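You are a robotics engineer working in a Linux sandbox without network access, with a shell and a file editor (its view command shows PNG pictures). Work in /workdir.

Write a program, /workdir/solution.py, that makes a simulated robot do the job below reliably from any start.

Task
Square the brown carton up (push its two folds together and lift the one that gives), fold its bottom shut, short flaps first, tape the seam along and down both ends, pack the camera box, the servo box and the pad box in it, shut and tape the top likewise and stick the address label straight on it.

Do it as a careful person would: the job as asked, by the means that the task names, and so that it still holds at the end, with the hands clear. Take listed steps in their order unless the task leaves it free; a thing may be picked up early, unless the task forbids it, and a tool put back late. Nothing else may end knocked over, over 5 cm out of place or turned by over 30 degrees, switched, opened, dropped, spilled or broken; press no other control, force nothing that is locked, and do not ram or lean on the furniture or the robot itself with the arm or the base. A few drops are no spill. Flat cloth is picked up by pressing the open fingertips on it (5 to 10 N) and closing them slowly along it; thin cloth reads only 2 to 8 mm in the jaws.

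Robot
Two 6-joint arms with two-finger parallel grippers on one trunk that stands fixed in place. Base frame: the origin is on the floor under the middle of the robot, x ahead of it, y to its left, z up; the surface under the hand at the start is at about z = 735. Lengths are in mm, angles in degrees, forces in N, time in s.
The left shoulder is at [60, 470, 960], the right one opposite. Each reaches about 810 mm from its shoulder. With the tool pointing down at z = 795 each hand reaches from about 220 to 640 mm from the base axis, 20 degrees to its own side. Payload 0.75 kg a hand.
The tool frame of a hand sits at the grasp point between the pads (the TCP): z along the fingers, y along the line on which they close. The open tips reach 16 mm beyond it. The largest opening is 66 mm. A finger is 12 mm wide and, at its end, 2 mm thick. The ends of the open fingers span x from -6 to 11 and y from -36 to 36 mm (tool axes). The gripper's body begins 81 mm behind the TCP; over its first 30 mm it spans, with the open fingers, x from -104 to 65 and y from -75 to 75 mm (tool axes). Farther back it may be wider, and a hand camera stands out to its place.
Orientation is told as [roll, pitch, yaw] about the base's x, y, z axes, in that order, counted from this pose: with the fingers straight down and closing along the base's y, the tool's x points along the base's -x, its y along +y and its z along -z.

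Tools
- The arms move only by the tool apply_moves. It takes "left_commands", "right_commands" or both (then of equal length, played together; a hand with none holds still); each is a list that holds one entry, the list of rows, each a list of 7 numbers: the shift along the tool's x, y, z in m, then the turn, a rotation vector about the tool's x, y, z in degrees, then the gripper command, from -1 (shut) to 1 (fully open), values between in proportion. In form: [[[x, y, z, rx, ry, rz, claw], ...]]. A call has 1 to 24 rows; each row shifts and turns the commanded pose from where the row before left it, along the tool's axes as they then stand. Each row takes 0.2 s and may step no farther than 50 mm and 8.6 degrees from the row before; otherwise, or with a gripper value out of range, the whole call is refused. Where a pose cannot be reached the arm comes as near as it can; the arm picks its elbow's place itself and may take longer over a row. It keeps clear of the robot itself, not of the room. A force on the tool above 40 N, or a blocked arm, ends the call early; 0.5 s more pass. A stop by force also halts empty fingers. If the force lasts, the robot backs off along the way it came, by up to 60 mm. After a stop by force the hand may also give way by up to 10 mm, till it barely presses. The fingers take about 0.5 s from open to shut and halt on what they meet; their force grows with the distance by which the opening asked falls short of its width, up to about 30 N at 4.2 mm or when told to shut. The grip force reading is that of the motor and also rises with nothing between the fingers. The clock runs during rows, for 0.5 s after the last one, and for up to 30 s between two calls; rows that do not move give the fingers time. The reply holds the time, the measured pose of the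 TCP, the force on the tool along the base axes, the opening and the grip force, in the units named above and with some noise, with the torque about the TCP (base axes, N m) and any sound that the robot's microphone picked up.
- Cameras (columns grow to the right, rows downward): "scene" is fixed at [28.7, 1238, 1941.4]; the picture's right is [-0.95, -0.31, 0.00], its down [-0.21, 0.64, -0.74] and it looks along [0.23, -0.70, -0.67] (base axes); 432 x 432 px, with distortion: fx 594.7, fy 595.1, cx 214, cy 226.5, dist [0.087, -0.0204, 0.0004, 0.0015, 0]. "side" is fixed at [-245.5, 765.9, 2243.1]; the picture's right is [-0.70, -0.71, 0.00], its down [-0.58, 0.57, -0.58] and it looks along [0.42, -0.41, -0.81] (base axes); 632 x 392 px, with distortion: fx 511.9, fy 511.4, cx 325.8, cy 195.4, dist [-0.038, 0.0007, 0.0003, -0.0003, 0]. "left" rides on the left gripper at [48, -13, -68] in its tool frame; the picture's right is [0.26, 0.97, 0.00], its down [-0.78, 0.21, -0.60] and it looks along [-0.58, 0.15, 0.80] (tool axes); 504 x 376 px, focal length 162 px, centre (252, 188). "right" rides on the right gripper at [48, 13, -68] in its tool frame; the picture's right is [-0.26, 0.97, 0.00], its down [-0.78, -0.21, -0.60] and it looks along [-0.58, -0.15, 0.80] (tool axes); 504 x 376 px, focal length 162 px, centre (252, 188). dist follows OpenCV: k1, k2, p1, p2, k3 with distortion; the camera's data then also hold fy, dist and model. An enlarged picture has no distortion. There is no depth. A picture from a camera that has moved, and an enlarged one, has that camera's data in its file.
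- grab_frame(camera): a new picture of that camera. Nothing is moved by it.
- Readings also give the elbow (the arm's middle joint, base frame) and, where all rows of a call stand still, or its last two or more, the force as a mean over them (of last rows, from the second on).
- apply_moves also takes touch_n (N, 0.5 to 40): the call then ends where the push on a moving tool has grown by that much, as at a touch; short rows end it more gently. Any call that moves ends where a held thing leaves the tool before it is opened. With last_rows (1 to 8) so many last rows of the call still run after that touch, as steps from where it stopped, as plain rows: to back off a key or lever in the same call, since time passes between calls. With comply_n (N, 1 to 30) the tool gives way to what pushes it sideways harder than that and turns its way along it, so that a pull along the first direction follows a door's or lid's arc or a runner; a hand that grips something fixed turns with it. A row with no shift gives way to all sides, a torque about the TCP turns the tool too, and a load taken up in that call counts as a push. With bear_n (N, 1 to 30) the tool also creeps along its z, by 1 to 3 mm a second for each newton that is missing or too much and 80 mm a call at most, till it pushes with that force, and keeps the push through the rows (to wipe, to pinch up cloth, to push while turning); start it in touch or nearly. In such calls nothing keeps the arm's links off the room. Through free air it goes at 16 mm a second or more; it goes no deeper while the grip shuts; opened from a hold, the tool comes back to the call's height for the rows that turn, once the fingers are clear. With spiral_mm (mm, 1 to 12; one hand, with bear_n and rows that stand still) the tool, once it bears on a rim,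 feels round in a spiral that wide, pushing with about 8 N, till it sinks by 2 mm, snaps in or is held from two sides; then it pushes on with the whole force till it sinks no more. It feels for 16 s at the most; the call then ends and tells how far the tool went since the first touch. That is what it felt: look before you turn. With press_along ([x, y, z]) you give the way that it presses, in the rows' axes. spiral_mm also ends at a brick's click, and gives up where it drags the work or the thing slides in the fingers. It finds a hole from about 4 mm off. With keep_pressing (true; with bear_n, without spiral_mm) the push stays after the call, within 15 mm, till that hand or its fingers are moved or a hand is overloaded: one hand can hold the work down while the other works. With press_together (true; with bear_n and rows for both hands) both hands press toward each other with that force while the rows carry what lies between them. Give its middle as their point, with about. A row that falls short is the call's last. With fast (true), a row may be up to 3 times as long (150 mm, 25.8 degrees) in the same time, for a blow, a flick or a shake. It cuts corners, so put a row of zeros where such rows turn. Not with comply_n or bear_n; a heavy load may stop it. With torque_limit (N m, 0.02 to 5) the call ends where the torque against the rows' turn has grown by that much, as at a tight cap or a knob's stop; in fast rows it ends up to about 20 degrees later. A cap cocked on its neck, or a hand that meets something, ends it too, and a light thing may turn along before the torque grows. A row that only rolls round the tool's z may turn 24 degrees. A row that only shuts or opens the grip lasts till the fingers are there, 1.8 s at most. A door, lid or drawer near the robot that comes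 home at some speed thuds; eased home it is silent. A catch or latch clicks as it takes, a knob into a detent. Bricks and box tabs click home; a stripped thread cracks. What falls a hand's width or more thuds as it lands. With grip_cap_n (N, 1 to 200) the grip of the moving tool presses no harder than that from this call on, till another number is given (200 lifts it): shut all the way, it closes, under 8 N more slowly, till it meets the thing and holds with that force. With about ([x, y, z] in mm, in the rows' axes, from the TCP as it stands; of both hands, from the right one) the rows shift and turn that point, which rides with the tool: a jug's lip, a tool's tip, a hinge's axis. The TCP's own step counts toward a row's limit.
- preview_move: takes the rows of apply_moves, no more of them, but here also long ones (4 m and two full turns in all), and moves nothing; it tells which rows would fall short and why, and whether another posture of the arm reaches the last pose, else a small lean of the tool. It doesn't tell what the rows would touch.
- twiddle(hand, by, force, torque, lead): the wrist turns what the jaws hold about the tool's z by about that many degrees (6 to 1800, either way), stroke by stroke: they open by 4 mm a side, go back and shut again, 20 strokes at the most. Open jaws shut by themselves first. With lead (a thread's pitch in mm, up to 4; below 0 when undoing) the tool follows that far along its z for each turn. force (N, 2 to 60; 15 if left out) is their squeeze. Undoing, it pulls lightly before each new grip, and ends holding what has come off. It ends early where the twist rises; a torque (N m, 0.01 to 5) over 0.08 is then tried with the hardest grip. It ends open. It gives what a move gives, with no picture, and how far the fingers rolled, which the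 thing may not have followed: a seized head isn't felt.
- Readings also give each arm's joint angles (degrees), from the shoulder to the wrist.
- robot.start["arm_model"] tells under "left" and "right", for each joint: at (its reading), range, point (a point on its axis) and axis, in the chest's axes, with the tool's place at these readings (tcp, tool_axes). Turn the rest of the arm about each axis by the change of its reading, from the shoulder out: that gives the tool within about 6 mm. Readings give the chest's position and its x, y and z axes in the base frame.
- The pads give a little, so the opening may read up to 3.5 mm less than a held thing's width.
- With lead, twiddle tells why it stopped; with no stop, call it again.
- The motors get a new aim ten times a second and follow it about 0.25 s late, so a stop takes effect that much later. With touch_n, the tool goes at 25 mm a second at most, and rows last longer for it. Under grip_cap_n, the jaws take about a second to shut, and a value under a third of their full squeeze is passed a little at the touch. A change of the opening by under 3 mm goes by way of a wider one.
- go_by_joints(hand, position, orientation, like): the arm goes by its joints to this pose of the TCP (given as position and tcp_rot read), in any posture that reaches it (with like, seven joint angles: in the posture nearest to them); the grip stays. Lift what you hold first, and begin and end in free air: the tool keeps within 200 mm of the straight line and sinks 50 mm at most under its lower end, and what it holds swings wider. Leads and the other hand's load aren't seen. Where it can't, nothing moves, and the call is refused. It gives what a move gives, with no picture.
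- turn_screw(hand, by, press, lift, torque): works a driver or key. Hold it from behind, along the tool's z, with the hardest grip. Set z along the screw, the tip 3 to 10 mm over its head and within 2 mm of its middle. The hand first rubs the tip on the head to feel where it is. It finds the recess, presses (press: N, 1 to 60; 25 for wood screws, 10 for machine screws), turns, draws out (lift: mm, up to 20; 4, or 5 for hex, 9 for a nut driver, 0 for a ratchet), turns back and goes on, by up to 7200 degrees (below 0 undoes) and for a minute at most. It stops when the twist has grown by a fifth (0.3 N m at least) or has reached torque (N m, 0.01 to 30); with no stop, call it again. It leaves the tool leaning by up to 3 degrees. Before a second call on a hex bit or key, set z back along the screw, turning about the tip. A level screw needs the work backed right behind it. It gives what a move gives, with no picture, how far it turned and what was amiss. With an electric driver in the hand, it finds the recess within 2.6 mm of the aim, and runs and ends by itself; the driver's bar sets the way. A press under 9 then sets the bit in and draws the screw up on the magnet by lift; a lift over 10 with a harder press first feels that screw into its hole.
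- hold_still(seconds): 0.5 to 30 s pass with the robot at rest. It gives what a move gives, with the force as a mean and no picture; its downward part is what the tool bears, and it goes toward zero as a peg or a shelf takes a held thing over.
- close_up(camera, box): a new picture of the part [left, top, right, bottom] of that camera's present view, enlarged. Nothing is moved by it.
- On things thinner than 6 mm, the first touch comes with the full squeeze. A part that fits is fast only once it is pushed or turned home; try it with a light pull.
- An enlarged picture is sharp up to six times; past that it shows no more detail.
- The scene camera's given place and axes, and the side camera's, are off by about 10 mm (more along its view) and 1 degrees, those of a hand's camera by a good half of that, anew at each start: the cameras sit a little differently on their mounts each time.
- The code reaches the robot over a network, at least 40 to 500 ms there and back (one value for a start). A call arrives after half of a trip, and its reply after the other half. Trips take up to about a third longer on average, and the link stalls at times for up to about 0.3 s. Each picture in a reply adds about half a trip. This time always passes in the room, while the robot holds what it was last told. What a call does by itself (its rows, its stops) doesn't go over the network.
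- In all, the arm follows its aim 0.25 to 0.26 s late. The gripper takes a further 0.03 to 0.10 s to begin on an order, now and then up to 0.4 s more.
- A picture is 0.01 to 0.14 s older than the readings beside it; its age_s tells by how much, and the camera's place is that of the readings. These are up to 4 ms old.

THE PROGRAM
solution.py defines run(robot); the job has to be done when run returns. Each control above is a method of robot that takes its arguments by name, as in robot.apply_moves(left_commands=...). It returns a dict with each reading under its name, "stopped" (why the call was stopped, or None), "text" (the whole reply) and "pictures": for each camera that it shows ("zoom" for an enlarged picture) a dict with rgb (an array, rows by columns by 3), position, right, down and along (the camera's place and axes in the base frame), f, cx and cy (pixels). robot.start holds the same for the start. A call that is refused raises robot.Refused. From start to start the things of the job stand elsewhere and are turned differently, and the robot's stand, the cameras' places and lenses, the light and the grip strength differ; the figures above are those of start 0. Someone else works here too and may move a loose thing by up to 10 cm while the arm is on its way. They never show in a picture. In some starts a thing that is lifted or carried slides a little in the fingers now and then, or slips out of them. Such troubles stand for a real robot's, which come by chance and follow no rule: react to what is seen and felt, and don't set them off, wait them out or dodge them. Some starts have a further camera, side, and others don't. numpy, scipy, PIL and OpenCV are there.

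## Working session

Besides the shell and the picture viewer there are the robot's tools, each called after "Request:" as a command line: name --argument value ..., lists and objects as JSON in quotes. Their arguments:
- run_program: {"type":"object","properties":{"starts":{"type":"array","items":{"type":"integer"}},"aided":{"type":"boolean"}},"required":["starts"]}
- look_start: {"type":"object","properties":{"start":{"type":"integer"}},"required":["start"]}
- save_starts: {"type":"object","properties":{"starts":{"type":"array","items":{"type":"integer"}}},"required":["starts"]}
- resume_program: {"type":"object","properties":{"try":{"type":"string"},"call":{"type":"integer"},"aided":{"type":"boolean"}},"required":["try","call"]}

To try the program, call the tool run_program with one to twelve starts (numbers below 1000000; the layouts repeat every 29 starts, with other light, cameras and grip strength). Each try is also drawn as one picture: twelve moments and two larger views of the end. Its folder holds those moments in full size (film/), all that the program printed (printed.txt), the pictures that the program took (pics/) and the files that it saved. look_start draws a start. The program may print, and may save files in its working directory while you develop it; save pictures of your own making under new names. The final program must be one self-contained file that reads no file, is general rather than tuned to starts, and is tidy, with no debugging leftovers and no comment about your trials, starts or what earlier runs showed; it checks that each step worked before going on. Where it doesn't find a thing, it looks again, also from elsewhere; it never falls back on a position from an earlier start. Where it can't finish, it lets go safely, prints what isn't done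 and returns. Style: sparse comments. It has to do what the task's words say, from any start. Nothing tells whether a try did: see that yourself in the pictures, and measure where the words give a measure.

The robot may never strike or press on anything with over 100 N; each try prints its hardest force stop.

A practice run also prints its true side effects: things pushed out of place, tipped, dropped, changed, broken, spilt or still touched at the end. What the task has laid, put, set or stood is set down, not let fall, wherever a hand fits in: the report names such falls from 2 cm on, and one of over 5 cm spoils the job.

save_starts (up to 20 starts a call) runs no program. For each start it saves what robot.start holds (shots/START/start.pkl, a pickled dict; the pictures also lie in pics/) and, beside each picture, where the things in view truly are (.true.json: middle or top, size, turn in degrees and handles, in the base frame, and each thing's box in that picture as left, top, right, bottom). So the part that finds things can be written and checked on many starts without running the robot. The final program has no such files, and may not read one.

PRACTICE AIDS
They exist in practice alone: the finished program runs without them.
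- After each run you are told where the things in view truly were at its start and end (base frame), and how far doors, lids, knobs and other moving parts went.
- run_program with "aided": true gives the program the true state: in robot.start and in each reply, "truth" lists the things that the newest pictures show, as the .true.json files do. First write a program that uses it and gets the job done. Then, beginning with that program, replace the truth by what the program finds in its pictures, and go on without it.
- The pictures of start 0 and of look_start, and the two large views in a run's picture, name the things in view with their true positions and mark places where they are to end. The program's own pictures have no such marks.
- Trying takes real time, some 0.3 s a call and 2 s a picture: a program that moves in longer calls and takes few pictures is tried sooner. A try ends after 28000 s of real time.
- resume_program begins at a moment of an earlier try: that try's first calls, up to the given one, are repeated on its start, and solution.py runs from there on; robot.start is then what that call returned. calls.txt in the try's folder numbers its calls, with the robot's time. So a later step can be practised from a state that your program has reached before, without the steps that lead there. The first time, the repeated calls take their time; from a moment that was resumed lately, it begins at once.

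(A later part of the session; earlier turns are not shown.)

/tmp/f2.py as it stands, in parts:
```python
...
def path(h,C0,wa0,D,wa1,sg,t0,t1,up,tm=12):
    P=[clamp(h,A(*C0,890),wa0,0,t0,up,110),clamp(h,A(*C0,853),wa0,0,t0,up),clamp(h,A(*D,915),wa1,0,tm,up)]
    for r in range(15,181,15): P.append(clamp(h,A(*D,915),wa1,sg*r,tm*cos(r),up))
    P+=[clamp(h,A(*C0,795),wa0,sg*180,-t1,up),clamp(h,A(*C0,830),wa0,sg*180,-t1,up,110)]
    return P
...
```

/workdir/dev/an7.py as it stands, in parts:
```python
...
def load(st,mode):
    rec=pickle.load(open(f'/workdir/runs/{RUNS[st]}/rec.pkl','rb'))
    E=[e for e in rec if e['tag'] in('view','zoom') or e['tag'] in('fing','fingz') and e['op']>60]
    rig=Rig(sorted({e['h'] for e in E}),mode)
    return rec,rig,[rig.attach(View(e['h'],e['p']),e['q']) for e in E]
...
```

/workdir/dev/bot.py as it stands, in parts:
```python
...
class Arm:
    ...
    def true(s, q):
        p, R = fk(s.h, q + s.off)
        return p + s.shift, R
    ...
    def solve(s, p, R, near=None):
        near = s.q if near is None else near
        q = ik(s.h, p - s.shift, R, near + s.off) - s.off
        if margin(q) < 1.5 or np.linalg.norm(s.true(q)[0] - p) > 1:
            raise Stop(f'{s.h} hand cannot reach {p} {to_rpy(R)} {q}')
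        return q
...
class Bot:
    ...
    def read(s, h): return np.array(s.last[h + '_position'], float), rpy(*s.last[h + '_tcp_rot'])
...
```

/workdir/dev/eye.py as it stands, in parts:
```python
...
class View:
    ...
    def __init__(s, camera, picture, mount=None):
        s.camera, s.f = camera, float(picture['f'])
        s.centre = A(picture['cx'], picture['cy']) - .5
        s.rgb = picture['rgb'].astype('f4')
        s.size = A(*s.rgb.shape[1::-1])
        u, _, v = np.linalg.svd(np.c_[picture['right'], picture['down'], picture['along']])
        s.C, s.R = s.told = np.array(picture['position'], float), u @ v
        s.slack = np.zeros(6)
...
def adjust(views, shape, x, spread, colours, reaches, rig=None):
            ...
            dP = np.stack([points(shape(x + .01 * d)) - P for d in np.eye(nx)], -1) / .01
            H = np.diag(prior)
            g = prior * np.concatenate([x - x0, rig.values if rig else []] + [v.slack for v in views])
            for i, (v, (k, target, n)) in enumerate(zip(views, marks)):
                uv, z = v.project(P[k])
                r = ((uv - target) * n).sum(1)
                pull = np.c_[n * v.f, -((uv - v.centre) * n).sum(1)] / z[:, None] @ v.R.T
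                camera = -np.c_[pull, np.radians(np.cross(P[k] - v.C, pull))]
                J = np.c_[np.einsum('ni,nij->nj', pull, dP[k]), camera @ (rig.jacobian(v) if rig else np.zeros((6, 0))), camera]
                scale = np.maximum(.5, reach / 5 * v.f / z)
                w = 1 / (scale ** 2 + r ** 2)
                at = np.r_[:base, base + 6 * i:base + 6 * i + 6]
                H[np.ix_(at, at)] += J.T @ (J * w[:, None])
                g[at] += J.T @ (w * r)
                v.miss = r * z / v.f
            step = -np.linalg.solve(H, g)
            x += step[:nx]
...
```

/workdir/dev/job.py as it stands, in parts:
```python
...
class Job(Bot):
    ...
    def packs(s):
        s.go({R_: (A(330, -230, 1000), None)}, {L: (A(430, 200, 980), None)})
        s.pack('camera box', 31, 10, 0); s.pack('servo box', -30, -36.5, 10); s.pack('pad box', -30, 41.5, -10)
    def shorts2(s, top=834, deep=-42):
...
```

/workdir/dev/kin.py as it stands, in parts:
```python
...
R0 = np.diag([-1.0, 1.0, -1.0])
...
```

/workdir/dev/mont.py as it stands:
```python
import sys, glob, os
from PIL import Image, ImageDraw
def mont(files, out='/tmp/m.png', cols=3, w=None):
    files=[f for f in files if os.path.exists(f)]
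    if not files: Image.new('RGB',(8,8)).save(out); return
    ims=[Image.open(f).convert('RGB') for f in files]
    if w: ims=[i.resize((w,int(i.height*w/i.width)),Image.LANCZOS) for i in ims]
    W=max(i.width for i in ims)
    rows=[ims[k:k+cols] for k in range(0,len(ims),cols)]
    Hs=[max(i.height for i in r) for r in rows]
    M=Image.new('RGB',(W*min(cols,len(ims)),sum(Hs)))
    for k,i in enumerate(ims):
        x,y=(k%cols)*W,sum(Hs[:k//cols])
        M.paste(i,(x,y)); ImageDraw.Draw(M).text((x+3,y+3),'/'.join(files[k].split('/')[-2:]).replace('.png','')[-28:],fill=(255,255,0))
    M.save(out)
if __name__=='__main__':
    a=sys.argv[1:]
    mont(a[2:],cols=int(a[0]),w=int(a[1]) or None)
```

```bash
cd /workdir; ls runs/053*/ runs/058*/ runs/059*/ | tr '\n' ' '; python3 dev/mont.py 3 620 runs/053*/g0.png runs/053*/g1.png runs/053*/g2.png runs/053*/p0.png runs/058*/p5.png runs/058*/p6.png runs/058*/u0.png runs/059*/c8.png runs/059*/a2.png
```

```text
runs/053_start0/: calls.txt ck_299.pkl ck_304.pkl ck_327.pkl ck_337.pkl ck_361.pkl film film.png g0.png g1.png g2.png k0.png k1.png log.txt p0.png p1.png p2.png p3.png p5.png p6.png pics printed.txt q0.png q1.png q2.png q3.png rec.txt solution.py  runs/058_start0/: a2.png a3.png c0.png c1.png c2.png c3.png c4.png c5.png calls.txt ck_359.pkl ck_370.pkl ck_379.pkl film film.png log.txt p5.png p6.png pics printed.txt q3.png rec.txt solution.py u0.png u1.png  runs/059_start0/: a2.png a3.png c0.png c1.png c2.png c3.png c4.png c5.png c6.png c7.png c8.png calls.txt ck_379.pkl ck_410.pkl film film.png log.txt pics printed.txt rec.txt solution.py 
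```

View /tmp/m.png

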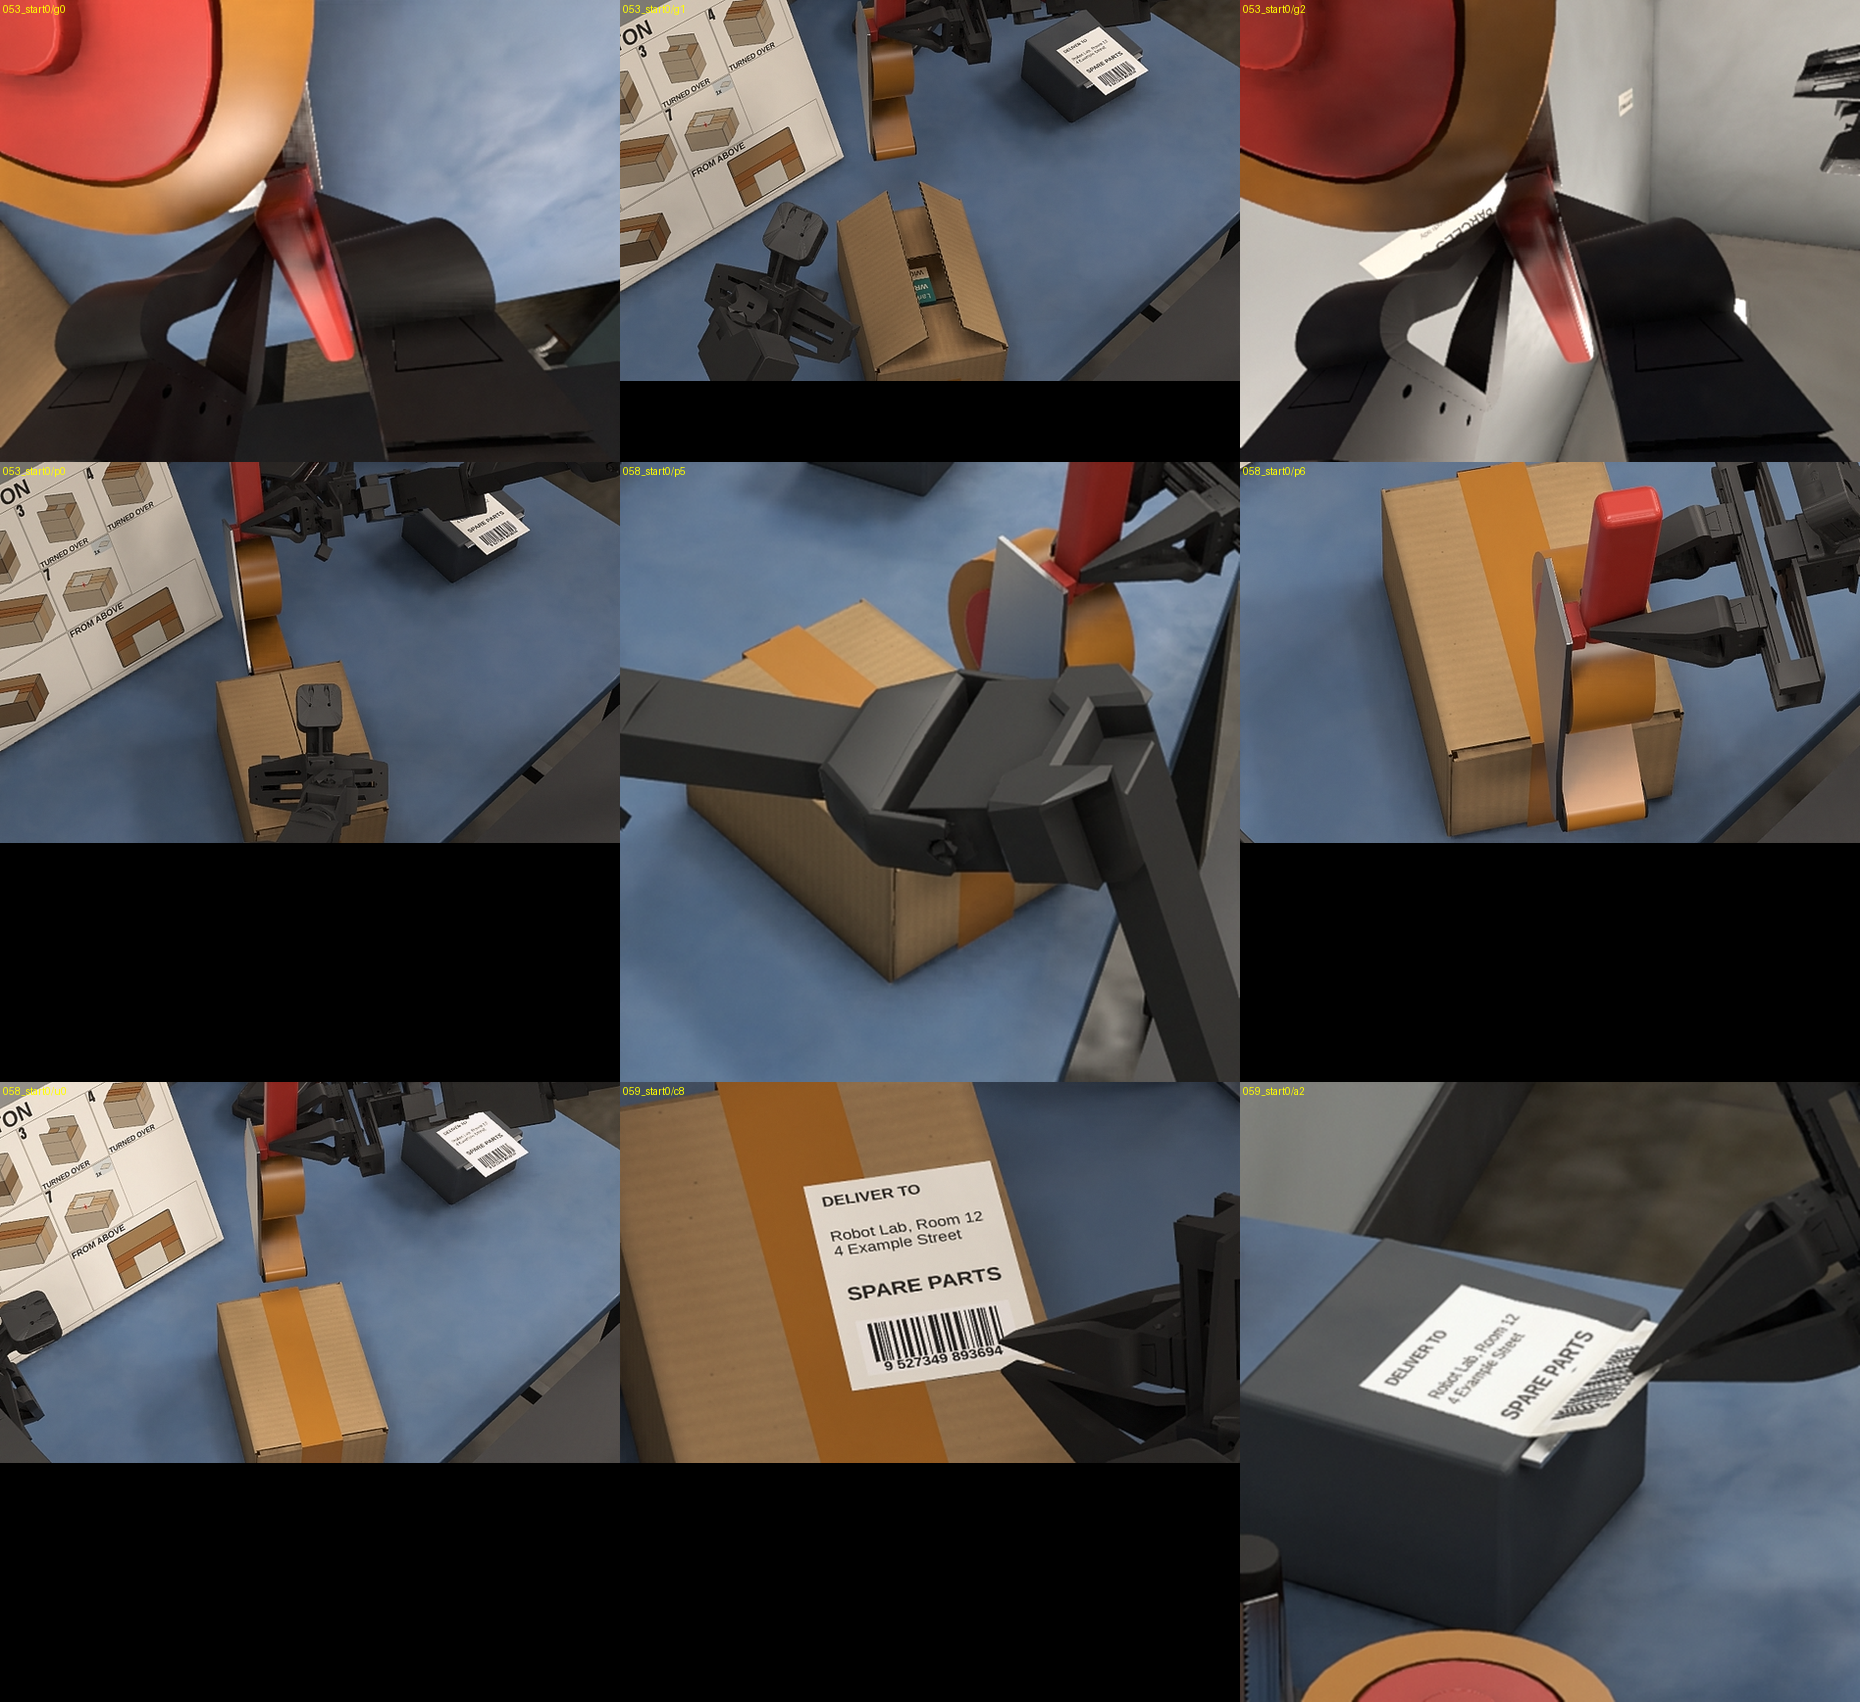

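```bash
mkdir -p /workdir/dev/src; cd /workdir/dev/src
cat > a_geometry.py <<'E'
"""Makes up a carton, packs three boxes in it, tapes it shut and labels it. Units: mm, degrees, N."""
import re
from itertools import product
from typing import Callable, NamedTuple

import cv2
import numpy as np
from scipy import ndimage
from scipy.spatial.transform import Rotation

LEFT, RIGHT = 'left', 'right'
SIDE = {LEFT: 1, RIGHT: -1}
OTHER = {LEFT: RIGHT, RIGHT: LEFT}
EX, EY, EZ = np.eye(3)
ZERO = np.zeros(3)
TABLE = 735.0
norm = np.linalg.norm


class Trouble(Exception):
    """A step did not go as planned."""


# ---------------------------------------------------------------- geometry

def vec(*values):
    return np.array(values, float)


def unit(v):
    return v / norm(v)


def sin(angle):
    return np.sin(np.radians(angle))


def cos(angle):
    return np.cos(np.radians(angle))


def level(heading):
    return vec(cos(heading), sin(heading), 0)


def heading(v):
    return np.degrees(np.arctan2(v[1], v[0]))


def wrap(angle, period=360):
    return (angle + period / 2) % period - period / 2


def turn(rotation_vector):
    return cv2.Rodrigues(np.radians(rotation_vector))[0]


def turn_between(R0, R1):
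    return np.degrees(Rotation.from_matrix(R0.T @ R1).as_rotvec())


def leaning(direction, angle):
    """Straight down, swung toward a level direction."""
    return direction * sin(angle) - EZ * cos(angle)


def aim(z, x):
    y = unit(np.cross(z, x))
    return np.c_[np.cross(y, unit(z)), y, unit(z)]


class Frame(NamedTuple):
    """A level frame with the axes e (along) and w (across, to the left of e)."""
    x: float
    y: float
    yaw: float
    z: float = TABLE

    @property
    def e(self):
        return level(self.yaw)

    @property
    def w(self):
        return level(self.yaw + 90)

    @property
    def R(self):
        return turn(self.yaw * EZ)

    def at(self, along=0, across=0, up=0):
        return vec(self.x, self.y, self.z + up) + along * self.e + across * self.w

    def shifted(self, along, across=0, yaw=0):
        return Frame(*self.at(along, across)[:2], self.yaw + yaw, self.z)

    def toward(self, other, share):
        return Frame(*(vec(*self) + share * (vec(*other) - vec(*self))))

    def near(self, other, mm, degrees):
        return np.hypot(self.x - other.x, self.y - other.y) < mm and abs(wrap(self.yaw - other.yaw, 180)) < degrees


class Pose(NamedTuple):
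    """Where a hand is to be, its opening (None keeps it) and the force that it is to exert."""
    hand: str
    p: np.ndarray
    R: np.ndarray
    jaw: float = None
    push: np.ndarray = ZERO

    def moved(self, shift):
        return self._replace(p=self.p + shift, push=ZERO)

    def opened(self, jaw):
        return self._replace(jaw=jaw)


TIP = vec(2.5, 0, 16)


def fingertip(hand, point, R, normal=ZERO, jaw=0, force=0):
    """The pose whose fingertips touch a surface with this outward normal."""
    stand_off = 5.1 * abs(normal @ R[:, 0]) + 2 * abs(normal @ R[:, 1])
    return Pose(hand, point + stand_off * normal - R @ TIP, R, jaw, -force * normal)


# ---------------------------------------------------------------- kinematics

UPPER_ARM, FOREARM, HAND = vec(59.55, 0, 300), 300.0, 200.0
LOWEST, HIGHEST = vec(-175, -104, 2, -175, -105, -175), vec(175, 70, 178, 175, 126, 175)
FLANGE = np.array([EZ, EY, -EX])
DOWN = np.diag([-1.0, 1.0, -1.0])


def shoulder(hand):
    return vec(60, 470 * SIDE[hand], 960)


def chain(hand, q):
    """The tool's place and axes, and the axis and a pivot of each joint."""
    mirror = -SIDE[hand]
    R1 = turn(mirror * q[0] * EZ)
    R3 = R1 @ turn((q[1] + q[2] - 90) * EY)
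    R4 = R3 @ turn(mirror * q[3] * EX)
    R6 = R4 @ turn(q[4] * EY) @ turn(mirror * q[5] * EX)
    base = shoulder(hand)
    elbow = base + R1 @ turn(q[1] * EY) @ UPPER_ARM
    wrist = elbow + FOREARM * R3[:, 0]
    axes = np.array([mirror * EZ, R1[:, 1], R1[:, 1], mirror * R3[:, 0], R4[:, 1], mirror * R6[:, 0]])
    return wrist + HAND * R6[:, 0], R6 @ FLANGE, axes, np.array([base, base, elbow, wrist, wrist, wrist])


def forward(hand, q):
    return Pose(hand, *chain(hand, q)[:2])


def wrist_reach(pose):
    return pose.p - HAND * pose.R[:, 2] - shoulder(pose.hand)


def postures(pose):
    """Both sets of joint angles that give a pose; out of reach, the arm is stretched toward it."""
    mirror, reach, upper = -SIDE[pose.hand], wrist_reach(pose), norm(UPPER_ARM)
    out, yaw = norm(reach[:2]), heading(reach)
    corner = (upper ** 2 + reach @ reach - FOREARM ** 2) / (2 * upper * norm(reach))
    lean = heading((reach[2], out)) - np.degrees(np.arccos(np.clip(corner, -1, 1)))
    slope = heading((reach[2] - upper * cos(lean), out - upper * sin(lean)))
    lift = lean - heading(UPPER_ARM[::-2])
    M = (turn(yaw * EZ) @ turn((slope - 90) * EY)).T @ pose.R @ FLANGE.T
    twist, bend, roll = heading((-M[2, 0], M[1, 0])), np.degrees(np.arccos(np.clip(M[0, 0], -1, 1))), heading(M[0, :0:-1])
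    return [vec(mirror * yaw, lift, slope - lift, mirror * wrap(twist + flip), sign * bend, mirror * wrap(roll + flip))
            for flip, sign in ((0, 1), (180, -1))]


def inverse(pose, near):
    options = postures(pose)
    for q in options:
        q[3:] = near[3:] + wrap(q[3:] - near[3:])
    return min(options, key=lambda q: np.abs(q - near).sum())


def headroom(q):
    return min((q - LOWEST).min(), (HIGHEST - q).min())


def easiest_posture(path):
    """How far a path of poses keeps from joint limits and singularities, and the posture to begin it in."""
    steps = [path[0]]
    for a, b in zip(path, path[1:]):
        swing = turn_between(a.R, b.R)
        count = int(max(norm(b.p - a.p) / 60, norm(swing) / 15)) + 1
        steps += [Pose(a.hand, a.p + t * (b.p - a.p), a.R @ turn(t * swing)) for t in np.arange(1, count + 1) / count]
    rated = []
    for first in postures(path[0]):
        q, ease = first, 40
        for pose in steps:
            q = inverse(pose, q)
            ease = min(ease, headroom(q), abs(q[4]) - 5, (600 - norm(wrist_reach(pose))) / 2)
        rated.append((ease, first))
    return max(rated, key=lambda r: r[0])


def within_reach(pose, axis=None, limit=588):
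    """Leans the hand about its fingertips, if need be about a given axis, till the arm reaches it."""
    tip = pose.p + pose.R @ TIP
    for _ in range(45):
        reach = wrist_reach(pose)
        if norm(reach) < limit:
            break
        about = np.cross(pose.R[:, 2], reach)
        R = turn(unit(about) if axis is None else np.sign(about @ axis) * axis) @ pose.R
        pose = pose._replace(p=tip - R @ TIP, R=R)
    return pose


def torques(axes, pivots, point, force):
    return (axes * np.cross(point - pivots, force)).sum(1) / 1000


def levers(hand, q):
    """The joint torques of a unit weight each at the elbow, the wrist and the gripper."""
    p, R, axes, pivots = chain(hand, q)
    masses = (pivots[2], 2), (pivots[3], 3), (p - R @ vec(10, 0, 100), 6)
    return sum(torques(axes, pivots, point, -EZ) * (np.arange(6) < joints) for point, joints in masses)


E
cat > b_vision.py <<'E'
# ---------------------------------------------------------------- shapes

class Solid:
    """A block or a disc about its own origin, with points and tangents along its edges."""

    def __init__(self, outline, height, step, is_round=False):
        count = len(outline)
        self.is_round = is_round
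        self.corners = np.array([(x, y, z) for z in (-height / 2, height / 2) for x, y in outline])
        self.half = np.abs(self.corners).max(0)
        edges = [(k + i, k + (i + 1) % count) for k in (0, count) for i in range(count)]
        points, tangents = [], []
        for a, b in self.corners[edges + [(i, i + count) for i in range(count)]]:
            pieces = round(norm(b - a) / step)
            points += [a + (b - a) * (i + .5) / pieces for i in range(pieces)]
            tangents += [unit(b - a)] * pieces
        self.points, self.tangents = np.array(points), np.array(tangents)

    def distance(self, points):
        beyond = np.abs(points) - self.half
        if self.is_round:
            beyond = np.stack([norm(points[..., :2], axis=-1) - self.half[0], beyond[..., 2]], -1)
        return norm(np.maximum(beyond, 0), axis=-1) + np.minimum(beyond.max(-1), 0)


def block(x, y, z, step=10):
    return Solid(vec((-x, -y), (x, -y), (x, y), (-x, y)) / 2, z, step)


def disc(radius, height, step=8):
    return Solid([radius * level(a)[:2] for a in range(0, 360, 12)], height, step, True)


def placed(parts, R, origin):
    """A shape is a list of parts: (solid, axes, middle)."""
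    return [(solid, R @ axes, origin + R @ middle) for solid, axes, middle in parts]


def upright(solid, *middle):
    return solid, np.eye(3), vec(*middle)


def edge_points(parts):
    return np.vstack([solid.points @ axes.T + middle for solid, axes, middle in parts])


def distance(parts, points):
    return np.min([solid.distance((points - middle) @ axes) for solid, axes, middle in parts], 0)


CARD, FLAP, LONG, SHORT = 3.5, 76, 220, 150
END, FLANK = LONG / 2 + CARD / 2, SHORT / 2 + CARD / 2
RIM_BOTTOM_UP, RIM_UPRIGHT = TABLE + 176.5, TABLE + 102.5
WALLS = block(LONG, CARD, 101, 12), block(SHORT, CARD, 94, 12)
FLAPS = block(LONG - 3, CARD, FLAP, 12), block(SHORT - 8, CARD, FLAP, 12)


def carton(shear, upper, lower):
    """The tube along z. Walls count anticlockwise from the long one at -y; a flap folded inward is at 90."""
    parts, corner = [], -LONG / 2 * EX - SHORT / 2 * level(shear)
    for i, direction in enumerate((0, shear, 180, 180 + shear)):
        wall, axes = WALLS[i % 2], turn(direction * EZ)
        middle = corner + axes @ vec(wall.half[0], -CARD / 2, 0)
        corner = corner + 2 * wall.half[0] * axes[:, 0]
        parts.append((wall, axes, middle))
        for end, angle in ((1, upper[i]), (-1, lower[i])):
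            flap = axes @ turn(-end * angle * EX)
            parts.append((FLAPS[i % 2], flap, middle + end * (wall.half[2] * EZ + FLAP / 2 * flap[:, 2])))
    return parts


def lying_carton(x):
    """x: the middle and heading of the wall on the table, and the angle of the short walls."""
    frame, shear = Frame(*x[:3]), x[3]
    middle = frame.at(SHORT / 2 * cos(shear), 0, CARD + SHORT / 2 * sin(shear))
    return placed(carton(shear, [0] * 4, [0] * 4), np.c_[frame.e, EZ, -frame.w], middle)


def standing_carton(x, rim):
    """x: middle, heading, shear and the angles of the upper flaps."""
    frame, lower = Frame(*x[:3], rim), 90 * (rim == RIM_UPRIGHT)
    return placed(carton(x[3], x[4:], [lower] * 4), frame.R, frame.at(up=-50.5))


GUN_HEIGHT, LABEL_HEIGHT = TABLE + 29, TABLE + 75
GUN_RED = [upright(block(129, 20.5, 28, 6), -87, -17, -1.4), upright(disc(38.3, 3), 38, 10.5, 23.4)]
GUN_BODY = [GUN_RED[0], upright(disc(53, 58, 12), 38, 10.5, 0), upright(block(75, 45, 56, 12), 116.5, -40, 0)]
GUN_GRIP, GUN_ROLLER, GUN_IN_HAND = vec(-35, -16.5, 0), vec(142, -49, 0), np.diag([1.0, -1.0, -1.0])
LABEL = [upright(block(100, 76, .3, 5), 0, 0, 0)]
FEEDER = [upright(block(120, 118, 75), 33, 0, -37.5)]
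BOXES = {'camera box': (90, 52, 34), 'servo box': (75, 45, 40), 'pad box': (65, 42, 32)}
GRIPPER = [upright(block(56, 150, 30, 20), 0, 0, -96), upright(block(17, 44, 20, 20), 56.5, 0, -80),
           upright(block(49, 42, 40, 20), -79.5, 0, -115), upright(block(60, 70, 110, 25), 0, 0, -165)]
GRIPPER_POINTS = np.vstack([edge_points(GRIPPER)] + [solid.corners + middle for solid, _, middle in GRIPPER])


def hand_points(pose):
    """Points on the gripper and on the upper part of its fingers."""
    gap = 33 if pose.jaw is None else pose.jaw / 2
    fingers = [TIP + (x * (5.1 + .2 * back), y * (gap + 2 + .41 * back), -back)
               for back, x, y in product((25, 45, 65), (-1, 1), (-1, 1))]
    return np.vstack([GRIPPER_POINTS, fingers]) @ pose.R.T + pose.p


# ---------------------------------------------------------------- colours

def tint(rgb):
    rgb = rgb + 3
    total = rgb.sum(-1)
    return (rgb[..., 0] - rgb[..., 2]) / total, rgb[..., 1] / total - 1 / 3, total


def brown(rgb):
    warm, green, total = tint(rgb)
    return (warm > .085) & (green > -.05) & (green < .04) & (total > 90)


def blue(rgb):
    warm, green, total = tint(rgb)
    return (warm < -.06) & (np.abs(green + .005) < .025) & (total > 90)


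def red(rgb):
    warm, green, total = tint(rgb)
    pure = rgb[..., 1] - rgb[..., 2] < .25 * (rgb[..., 0] - rgb[..., 2])
    return (warm > .14) & (green < -.05) & pure & (total > 60)


def teal(rgb):
    warm, green, total = tint(rgb)
    return (warm < -.12) & (green > .04) & (total > 50)


def purple(rgb):
    warm, green, total = tint(rgb)
    return (warm < -.1) & (green < -.05) & (total > 50)


def white(rgb):
    warm, green, total = tint(rgb)
    return (np.abs(warm - .01) < .06) & (np.abs(green) < .025) & (total > 430)


def black(rgb):
    return (rgb.sum(-1) < 200) & (np.ptp(rgb, axis=-1) < 8 + .2 * rgb.max(-1))


def either(*colours):
    return lambda rgb: np.any([colour(rgb) for colour in colours], 0)


def neither(*colours):
    return lambda rgb: ~np.any([colour(rgb) for colour in colours], 0)


class Look(NamedTuple):
    """A thing's telling colour, and the colours inside and outside its outline."""
    colour: Callable
    inside: Callable
    outside: Callable


FLAT_LOOK = Look(brown, brown, blue)
CARTON_LOOK = Look(brown, brown, neither(brown, black))
GUN_LOOK = Look(red, red, neither(red, black))
LABEL_LOOK = Look(white, white, neither(white))
BOX_LOOKS = {name: Look(colour, either(colour, white), either(blue, brown))
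             for name, colour in zip(BOXES, (teal, purple, red))}


# ---------------------------------------------------------------- vision

FIXED_ERRORS = [12, 12, 12, 1, 1, 1]
ARM_ERRORS = [5, 5, 5, .6, .6, .6, .8, .6, .5, 3, 1.5, 3]
PICTURE_ERRORS = [.7, .7, .7, .1, .1, .1]
CELL = 5
GRID = np.stack(np.meshgrid(np.arange(150, 950, CELL), np.arange(-700, 750, CELL), [0.0], indexing='ij'), -1)[:, :, 0]


class Rig:
    """Corrections to each camera's mount (shift, turn) and, for the hands, to the joint readings."""

    def __init__(self, cameras):
        self.slots, self.spread = {}, []
        for camera in cameras:
            errors = ARM_ERRORS if camera in SIDE else FIXED_ERRORS
            self.slots[camera] = slice(len(self.spread), len(self.spread) + len(errors))
            self.spread = self.spread + errors
        self.values = np.zeros(len(self.spread))

    def __getitem__(self, camera):
        return self.values[self.slots[camera]]


class View:
    """A picture and the corrected place of its camera."""

    def __init__(self, rig, camera, picture, joints=None):
        self.rig, self.camera, self.joints = rig, camera, joints
        self.rgb = picture['rgb'].astype('f4')
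        self.size = vec(*self.rgb.shape[1::-1])
        self.focal, self.centre = float(picture['f']), vec(picture['cx'], picture['cy']) - .5
        u, _, v = np.linalg.svd(np.c_[picture['right'], picture['down'], picture['along']])
        p, R = (ZERO, np.eye(3)) if joints is None else chain(camera, joints)[:2]
        self.mount = R.T @ (vec(*picture['position']) - p), R.T @ u @ v
        self.place(np.zeros(6))

    def place(self, slack):
        errors, self.slack = self.rig[self.camera], slack
        self.carrier = (ZERO, np.eye(3)) if self.joints is None else chain(self.camera, self.joints + errors[6:])
        p, R = self.carrier[:2]
        self.position = p + R @ (self.mount[0] + errors[:3]) + slack[:3]
        self.R = turn(slack[3:]) @ R @ turn(errors[3:6]) @ self.mount[1]

    def jacobian(self):
        """How the camera shifts and turns with the rig's values."""
        J = np.zeros((6, len(self.rig.values)))
        own = J[:, self.rig.slots[self.camera]]
        own[:3, :3] = own[3:, 3:6] = self.carrier[1]
        if self.joints is not None:
            axes, pivots = self.carrier[2:]
            own[:, 6:] = np.c_[np.radians(np.cross(axes, self.position - pivots)), axes].T
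        return J

    def project(self, points):
        d = (points - self.position) @ self.R
        return d[..., :2] / np.maximum(d[..., 2:], 1) * self.focal + self.centre, d[..., 2]

    def sample(self, pixels):
        flat = pixels.reshape(-1, pixels.shape[-2], 2).astype('f4')
        rgb = cv2.remap(self.rgb, flat[..., 0], flat[..., 1], cv2.INTER_LINEAR, borderValue=0)
        return rgb.reshape(*pixels.shape[:-1], 3)

    def colours(self, points):
        return self.sample(self.project(points)[0])

    def outline(self, parts):
        """The indices of the edge points on the silhouette, their pixels, outward normals and depths."""
        points = edge_points(parts)
        pixels, depth = self.project(points)
        along = self.project(points + np.vstack([solid.tangents @ axes.T for solid, axes, _ in parts]))[0] - pixels
        seen = np.flatnonzero((depth > 25) & (pixels > 2).all(1) & (pixels < self.size - 3).all(1))
        normals = along[seen, ::-1] * vec(1, -1) / np.maximum(norm(along[seen], axis=1, keepdims=True), 1e-9)
        probes = pixels[seen] + vec(.2, 3, -.2, -3)[:, None, None] * normals
        covered = np.zeros(probes.shape[:2], bool)
        for solid, axes, middle in parts:
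            corners, z = self.project(np.vstack([solid.corners, solid.points]) @ axes.T + middle)
            corners = corners[z > 15] if z.min() < 15 else corners[:len(solid.corners)]
            if len(corners) > 2:
                hull = corners[cv2.convexHull(corners.astype('f4'), returnPoints=False)[:, 0]]
                inward = (np.roll(hull, -1, 0) - hull)[:, ::-1] * vec(-1, 1)
                covered |= (probes @ inward.T >= (hull * inward).sum(1)).all(-1)
        ahead, behind = covered[:2].any(0), covered[2:].any(0)
        normals[ahead] *= -1
        on = ahead != behind
        return seen[on], pixels[seen[on]], normals[on], depth[seen[on]]

    def match(self, parts, look, reach):
        """The silhouette points that have a fitting colour edge within reach, its pixels and its normals."""
        index, pixels, normals, depth = self.outline(parts)
        self.expected = len(index)
        if not len(index):
            return index, pixels, normals
        reach = (reach * self.focal / depth)[:, None]
        step = np.maximum(reach / 14, .7)
        rgb = self.sample(pixels[:, None] + (np.arange(-17, 18) * step)[..., None] * normals[:, None])
        away = np.abs(np.arange(-14, 15)) * step / (reach + 1)
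        score = norm(rgb[:, 2:-4] - rgb[:, 4:-2], axis=2) * (1 - .4 * away) * (away < 1)
        score *= look.inside(rgb[:, :-6]) & look.outside(rgb[:, 6:])
        rows, best = np.arange(len(index)), score.argmax(1)
        ramp = rgb[rows[:, None], best[:, None] + np.arange(7)] - rgb[rows, best + 6][:, None]
        share = np.clip((ramp * ramp[:, :1]).sum(2) / np.maximum((ramp[:, :1] ** 2).sum(2), 1), 0, 1)
        edge = pixels + (best - 17.5 + share.sum(1))[:, None] * step * normals
        found = score[rows, best] > 8
        return index[found], edge[found], normals[found]


def fit(views, shape, look, guess, spread, reaches=(16, 8, 4, 2.5), rig=None):
    """Fits the parameters of a shape, and the rig if given, to the edges in the views.

    Returns them with the share of the outline that the best view confirms."""
    guess, x, count = vec(*guess), vec(*guess), len(guess)
    shared = count + (len(rig.values) if rig else 0)
    prior = np.r_[spread, rig.spread if rig else [], PICTURE_ERRORS * len(views)] ** -2.0
    for view in views:
        view.place(np.zeros(6))
    for reach in reaches:
        matches = [view.match(shape(x), look, reach) for view in views]
        for _ in range(3):
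            points = edge_points(shape(x))
            slopes = np.stack([edge_points(shape(x + .01 * d)) - points for d in np.eye(count)], -1) / .01
            normal, support = np.diag(prior), 0
            gradient = prior * np.concatenate([x - guess, rig.values if rig else []] + [v.slack for v in views])
            for i, (view, (index, edge, across)) in enumerate(zip(views, matches)):
                pixels, depth = view.project(points[index])
                miss, scale = ((pixels - edge) * across).sum(1), view.focal / depth
                pull = np.c_[across * view.focal, -((pixels - view.centre) * across).sum(1)] / depth[:, None] @ view.R.T
                camera = -np.c_[pull, np.radians(np.cross(points[index] - view.position, pull))]
                J = np.c_[np.einsum('ni,nij->nj', pull, slopes[index]), camera @ view.jacobian()[:, :shared - count], camera]
                weight = 1 / (np.maximum(.5, reach / 5 * scale) ** 2 + miss ** 2)
                at = np.r_[:shared, shared + 6 * i:shared + 6 * i + 6]
                normal[np.ix_(at, at)] += J.T @ (J * weight[:, None])
                gradient[at] += J.T @ (weight * miss)
                support = max(support, (np.abs(miss) < 1.5 * scale).sum() / max(view.expected, 20))
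            step = -np.linalg.solve(normal, gradient)
            x += step[:count]
            if rig:
                rig.values += step[count:shared]
            for view, change in zip(views, step[shared:].reshape(-1, 6)):
                view.place(view.slack + change)
    return x, support


def search(views, shape, look, yaws, near, allowed):
    """The place (x, y, yaw) in the allowed cells where a shape's shadow best covers its colour."""
    plane = GRID + near[2] * EZ
    seen = [view.colours(plane) for view in views]
    seen = [.6 * look.inside(rgb).astype('f4') + .4 * look.colour(rgb).astype('f4') for rgb in seen]
    best = []
    for yaw in yaws:
        parts = shape(vec(near[0], near[1], yaw))
        score = np.zeros(plane.shape[:2], 'f4')
        for view, mask in zip(views, seen):
            stamp = np.zeros((141, 141), 'u1')
            for solid, axes, middle in parts:
                rays = solid.corners @ axes.T + middle - view.position
                shadow = view.position + rays * (near[2] - view.position[2]) / np.minimum(rays[:, 2:], -20)
                cv2.fillConvexPoly(stamp, cv2.convexHull(((shadow - near)[:, 1::-1] / CELL + 70.5).astype('i4')), 1)
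            kernel = (2.0 * stamp - cv2.dilate(stamp, np.ones((7, 7), 'u1'))) / max(stamp.sum(), 1)
            score += cv2.filter2D(mask, -1, kernel.astype('f4'), borderType=cv2.BORDER_CONSTANT)
        cell = np.unravel_index(np.where(allowed, score, -9).argmax(), score.shape)
        best.append((score[cell], *plane[cell][:2], yaw))
    return vec(*max(best)[1:])


E
cat > /workdir/dev/t1.py <<'E'
import sys,pickle,json,glob,time
for f in ('a_geometry','b_vision'): exec(open(f'/workdir/dev/src/{f}.py').read())
np.set_printoptions(precision=1,suppress=True,linewidth=200)
rng=np.random.default_rng(0)
for h in SIDE:
    for _ in range(50):
        q=rng.uniform(-60,60,6)+vec(0,0,90,0,0,0); assert np.abs(inverse(forward(h,q),q)-q).max()<1e-5,(q,inverse(forward(h,q),q))
def startviews(n):
    s=pickle.load(open(f'/workdir/shots/{n}/start.pkl','rb')); out=[]; rig=Rig(s['pictures'])
    for k,p in s['pictures'].items():
        p=dict(p)
        if 'dist' in p:
            K=np.array([[p['f'],0,p['cx']-.5],[0,p['fy'],p['cy']-.5],[0,0,1]]); K2=K.copy(); K2[1,1]=p['f']; p['rgb']=cv2.undistort(p['rgb'],K,np.array(p['dist']),None,K2)
        if k not in SIDE: out.append(View(rig,k,p))
    T={}
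    for f in glob.glob(f'/workdir/shots/{n}/pics/*.true.json'):
        for t in json.load(open(f))['things']: T[t['name']]=t
    return out,T
def on(parts,z): return lambda x: placed(parts,turn(x[2]*EZ),vec(x[0],x[1],z))
for n in range(19):
    V,T=startviews(n); out=[]; t0=time.time()
    for v in V[:1]:
      ALL=(GRID[...,0]<800)&(np.abs(GRID[...,1])<620)
      for name,shape,look,yaws,z,per in [('brown carton',lambda x:lying_carton([*x,2]),FLAT_LOOK,range(-176,0,8),TABLE+5,360),('red tape gun',on(GUN_RED,GUN_HEIGHT),GUN_LOOK,range(-180,180,10),GUN_HEIGHT+15,360),('address label',on(LABEL,LABEL_HEIGHT),LABEL_LOOK,range(-90,90,10),LABEL_HEIGHT,90)]+[(k,on([upright(block(*s,6),0,0,0)],TABLE+s[2]/2),BOX_LOOKS[k],range(0,180,12),TABLE+s[2]*.6,180) for k,s in BOXES.items()]:
        x=search([v],shape,look,yaws,vec(450,0,z),ALL)
        x=search([v],shape,look,yaws,vec(*x[:2],z),norm(GRID[...,:2]-x[:2],axis=-1)<50)
        x,s=fit([v],shape,look,x,[15,15,10])
        if name=='red tape gun': ALL=ALL&(distance(on(GUN_BODY,0)(x),GRID)>20)
        t=T.get(name); out.append(name.split()[-2][:3]+(' %3.0f %3.0f %3.0f'%(*(x[:2]-t['centre'][:2]),wrap(x[2]-t['yaw'],per)) if t else ' ?%.0f %.0f %.0f'%tuple(x))+' s%.0f'%(s*10))
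    print(n,'%.1f'%(time.time()-t0),' | '.join(out))
E
python3 /workdir/dev/t1.py
```

```text
Traceback (most recent call last):
  File "/workdir/dev/t1.py", line 7, in <module>
    q=rng.uniform(-60,60,6)+vec(0,0,90,0,0,0); assert np.abs(inverse(forward(h,q),q)-q).max()<1e-5,(q,inverse(forward(h,q),q))
                                                      ^^^^^^^^^^^^^^^^^^^^^^^^^^^^^^^^^^^^^^^^^^^^
AssertionError: (array([ 16.4, -27.6,  34.9, -58. ,  37.6,  49.5]), array([-163.6,  -18.3,   34.9, -220. ,   53.6,   24.2]))
```

```bash
cd /workdir; sed -i 's/vec(0,0,90,0,0,0); assert/vec(0,30,100,0,0,0); assert/' dev/t1.py; python3 dev/t1.py
```

```text
Traceback (most recent call last):
  File "/workdir/dev/t1.py", line 7, in <module>
    q=rng.uniform(-60,60,6)+vec(0,30,100,0,0,0); assert np.abs(inverse(forward(h,q),q)-q).max()<1e-5,(q,inverse(forward(h,q),q))
                                                        ^^^^^^^^^^^^^^^^^^^^^^^^^^^^^^^^^^^^^^^^^^^^
AssertionError: (array([ -1.7,  76.7, 152.1, -17.1,   8.6, -21.4]), array([  -1.7,   76.7, -207.9,  -17.1,    8.6,  -21.4]))
```

```bash
cd /workdir; sed -i 's/slope = heading((reach\[2\] - upper \* cos(lean), out - upper \* sin(lean)))/slope = lean + wrap(heading((reach[2] - upper * cos(lean), out - upper * sin(lean))) - lean)/' dev/src/a_geometry.py; sed -i 's/vec(0,30,100,0,0,0); assert/vec(0,50,80,0,0,0); q[1]=min(q[1],60); assert/' dev/t1.py; python3 dev/t1.py
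```

```text
0 2.2 bro   8 -11  -0 s4 | tap   8 -14  -1 s7 | add   4  10   0 s6 | cam   8  -1  -1 s9 | ser   9  -2   0 s6 | pad   8  -4   1 s10
1 1.9 bro  -5  14  -0 s7 | tap -29 538 -146 s1 | add 302 711  23 s3 | cam -23  -3   1 s6 | ser -23  -3  -1 s6 | pad -104 -529  56 s2
2 2.4 bro  15  -9   1 s7 | tap 243 -325 103 s2 | add 176 695 -19 s5 | cam 304 -159 -15 s4 | ser 214 -387 -35 s4 | pad -153 -630  11 s2
3 1.8 bro   1  -5   0 s3 | tap 290 -266  74 s1 | add  -4  16   1 s7 | cam  -1   1  -1 s9 | ser   2   1  -1 s10 | pad   1  -0   0 s9
4 1.8 bro   7 -17   1 s7 | tap  15 -39   2 s5 | add  13 -28   0 s5 | cam -206 -840   5 s3 | ser  78 -917  57 s3 | pad  10 -18   2 s8
5 1.8 bro   2  -2  -0 s7 | tap ?459 -260 6 s8 | add  -7   8  -0 s9 | cam   0   3   0 s10 | ser   5   2   1 s6 | pad   7   1   0 s10
6 1.8 bro  17   6  -1 s6 | tap ?549 -196 2 s7 | add  10  -2  -0 s10 | cam   9 -30  -0 s6 | ser  14 -32   3 s5 | pad   5 -28   3 s6
7 2.2 bro ?340 119 -73 s4 | tap 182 -290  93 s1 | add 296 705   1 s5 | cam  -3  -6   4 s4 | ser  -1  -8   1 s8 | pad 116 -574 -59 s3
8 2.0 bro -18  15  -0 s6 | tap ?514 -230 -9 s7 | add -13   8   0 s10 | cam -27 -16   0 s9 | ser -25 -16  -1 s9 | pad -32 -18  -3 s8
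9 1.7 bro   4  -1   0 s6 | tap 303 -265 -170 s2 | add   0  15  -0 s7 | cam   3   5   1 s10 | ser   4   4   1 s7 | pad   8   5   0 s8
10 1.7 bro ?453 189 -90 s8 | tap   9  18  -0 s7 | add  12  12  -0 s10 | cam  18  41  -2 s8 | ser  14  42   0 s8 | pad  14  39   2 s7
11 1.6 bro  -6 -36  -1 s6 | tap 364 -319   6 s1 | add 199 776  23 s4 | cam  -3 -29  -0 s9 | ser  -2 -26  -1 s8 | pad -142 -600 -21 s3
12 1.7 bro  14   1  -0 s8 | tap ?473 -245 9 s9 | add   8  -5  -0 s10 | cam  16   4  -2 s7 | ser 142 -684 -21 s4 | pad 212 -847 -55 s0
13 2.3 bro  -1  -5  -1 s7 | tap ?487 -298 2 s7 | add  -8 -11  -0 s10 | cam -93 -704  84 s2 | ser 130 -825 -17 s0 | pad  -2 -17   0 s10
14 2.3 bro  28  17   0 s6 | tap  29  14  -0 s5 | add 325 483  -5 s2 | cam  27  15   1 s7 | ser 479 -124  22 s3 | pad 128 -704 -34 s4
15 2.1 bro  11   2  -1 s8 | tap ?562 -271 -5 s6 | add  -3   9  -2 s8 | cam  23   2  -1 s6 | ser  18   5  -1 s9 | pad  25   6  -0 s10
16 1.6 bro ?469 27 -90 s5 | tap ?507 -335 0 s6 | add   3   2   1 s10 | cam  -3 -21   1 s8 | ser   0 -19   1 s6 | pad  -4 -19  -1 s8
17 1.7 bro ?486 27 -90 s7 | tap ?498 -343 2 s8 | add   4  -4   0 s10 | cam   7 -18   3 s5 | ser  10 -20   0 s8 | pad   5 -19   5 s5
18 1.8 bro -13  10   0 s9 | tap  -5   5  -0 s6 | add -10  12  -0 s8 | cam -47 -822  73 s0 | ser  -8  12  -1 s9 | pad  -5  10  -0 s8
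```

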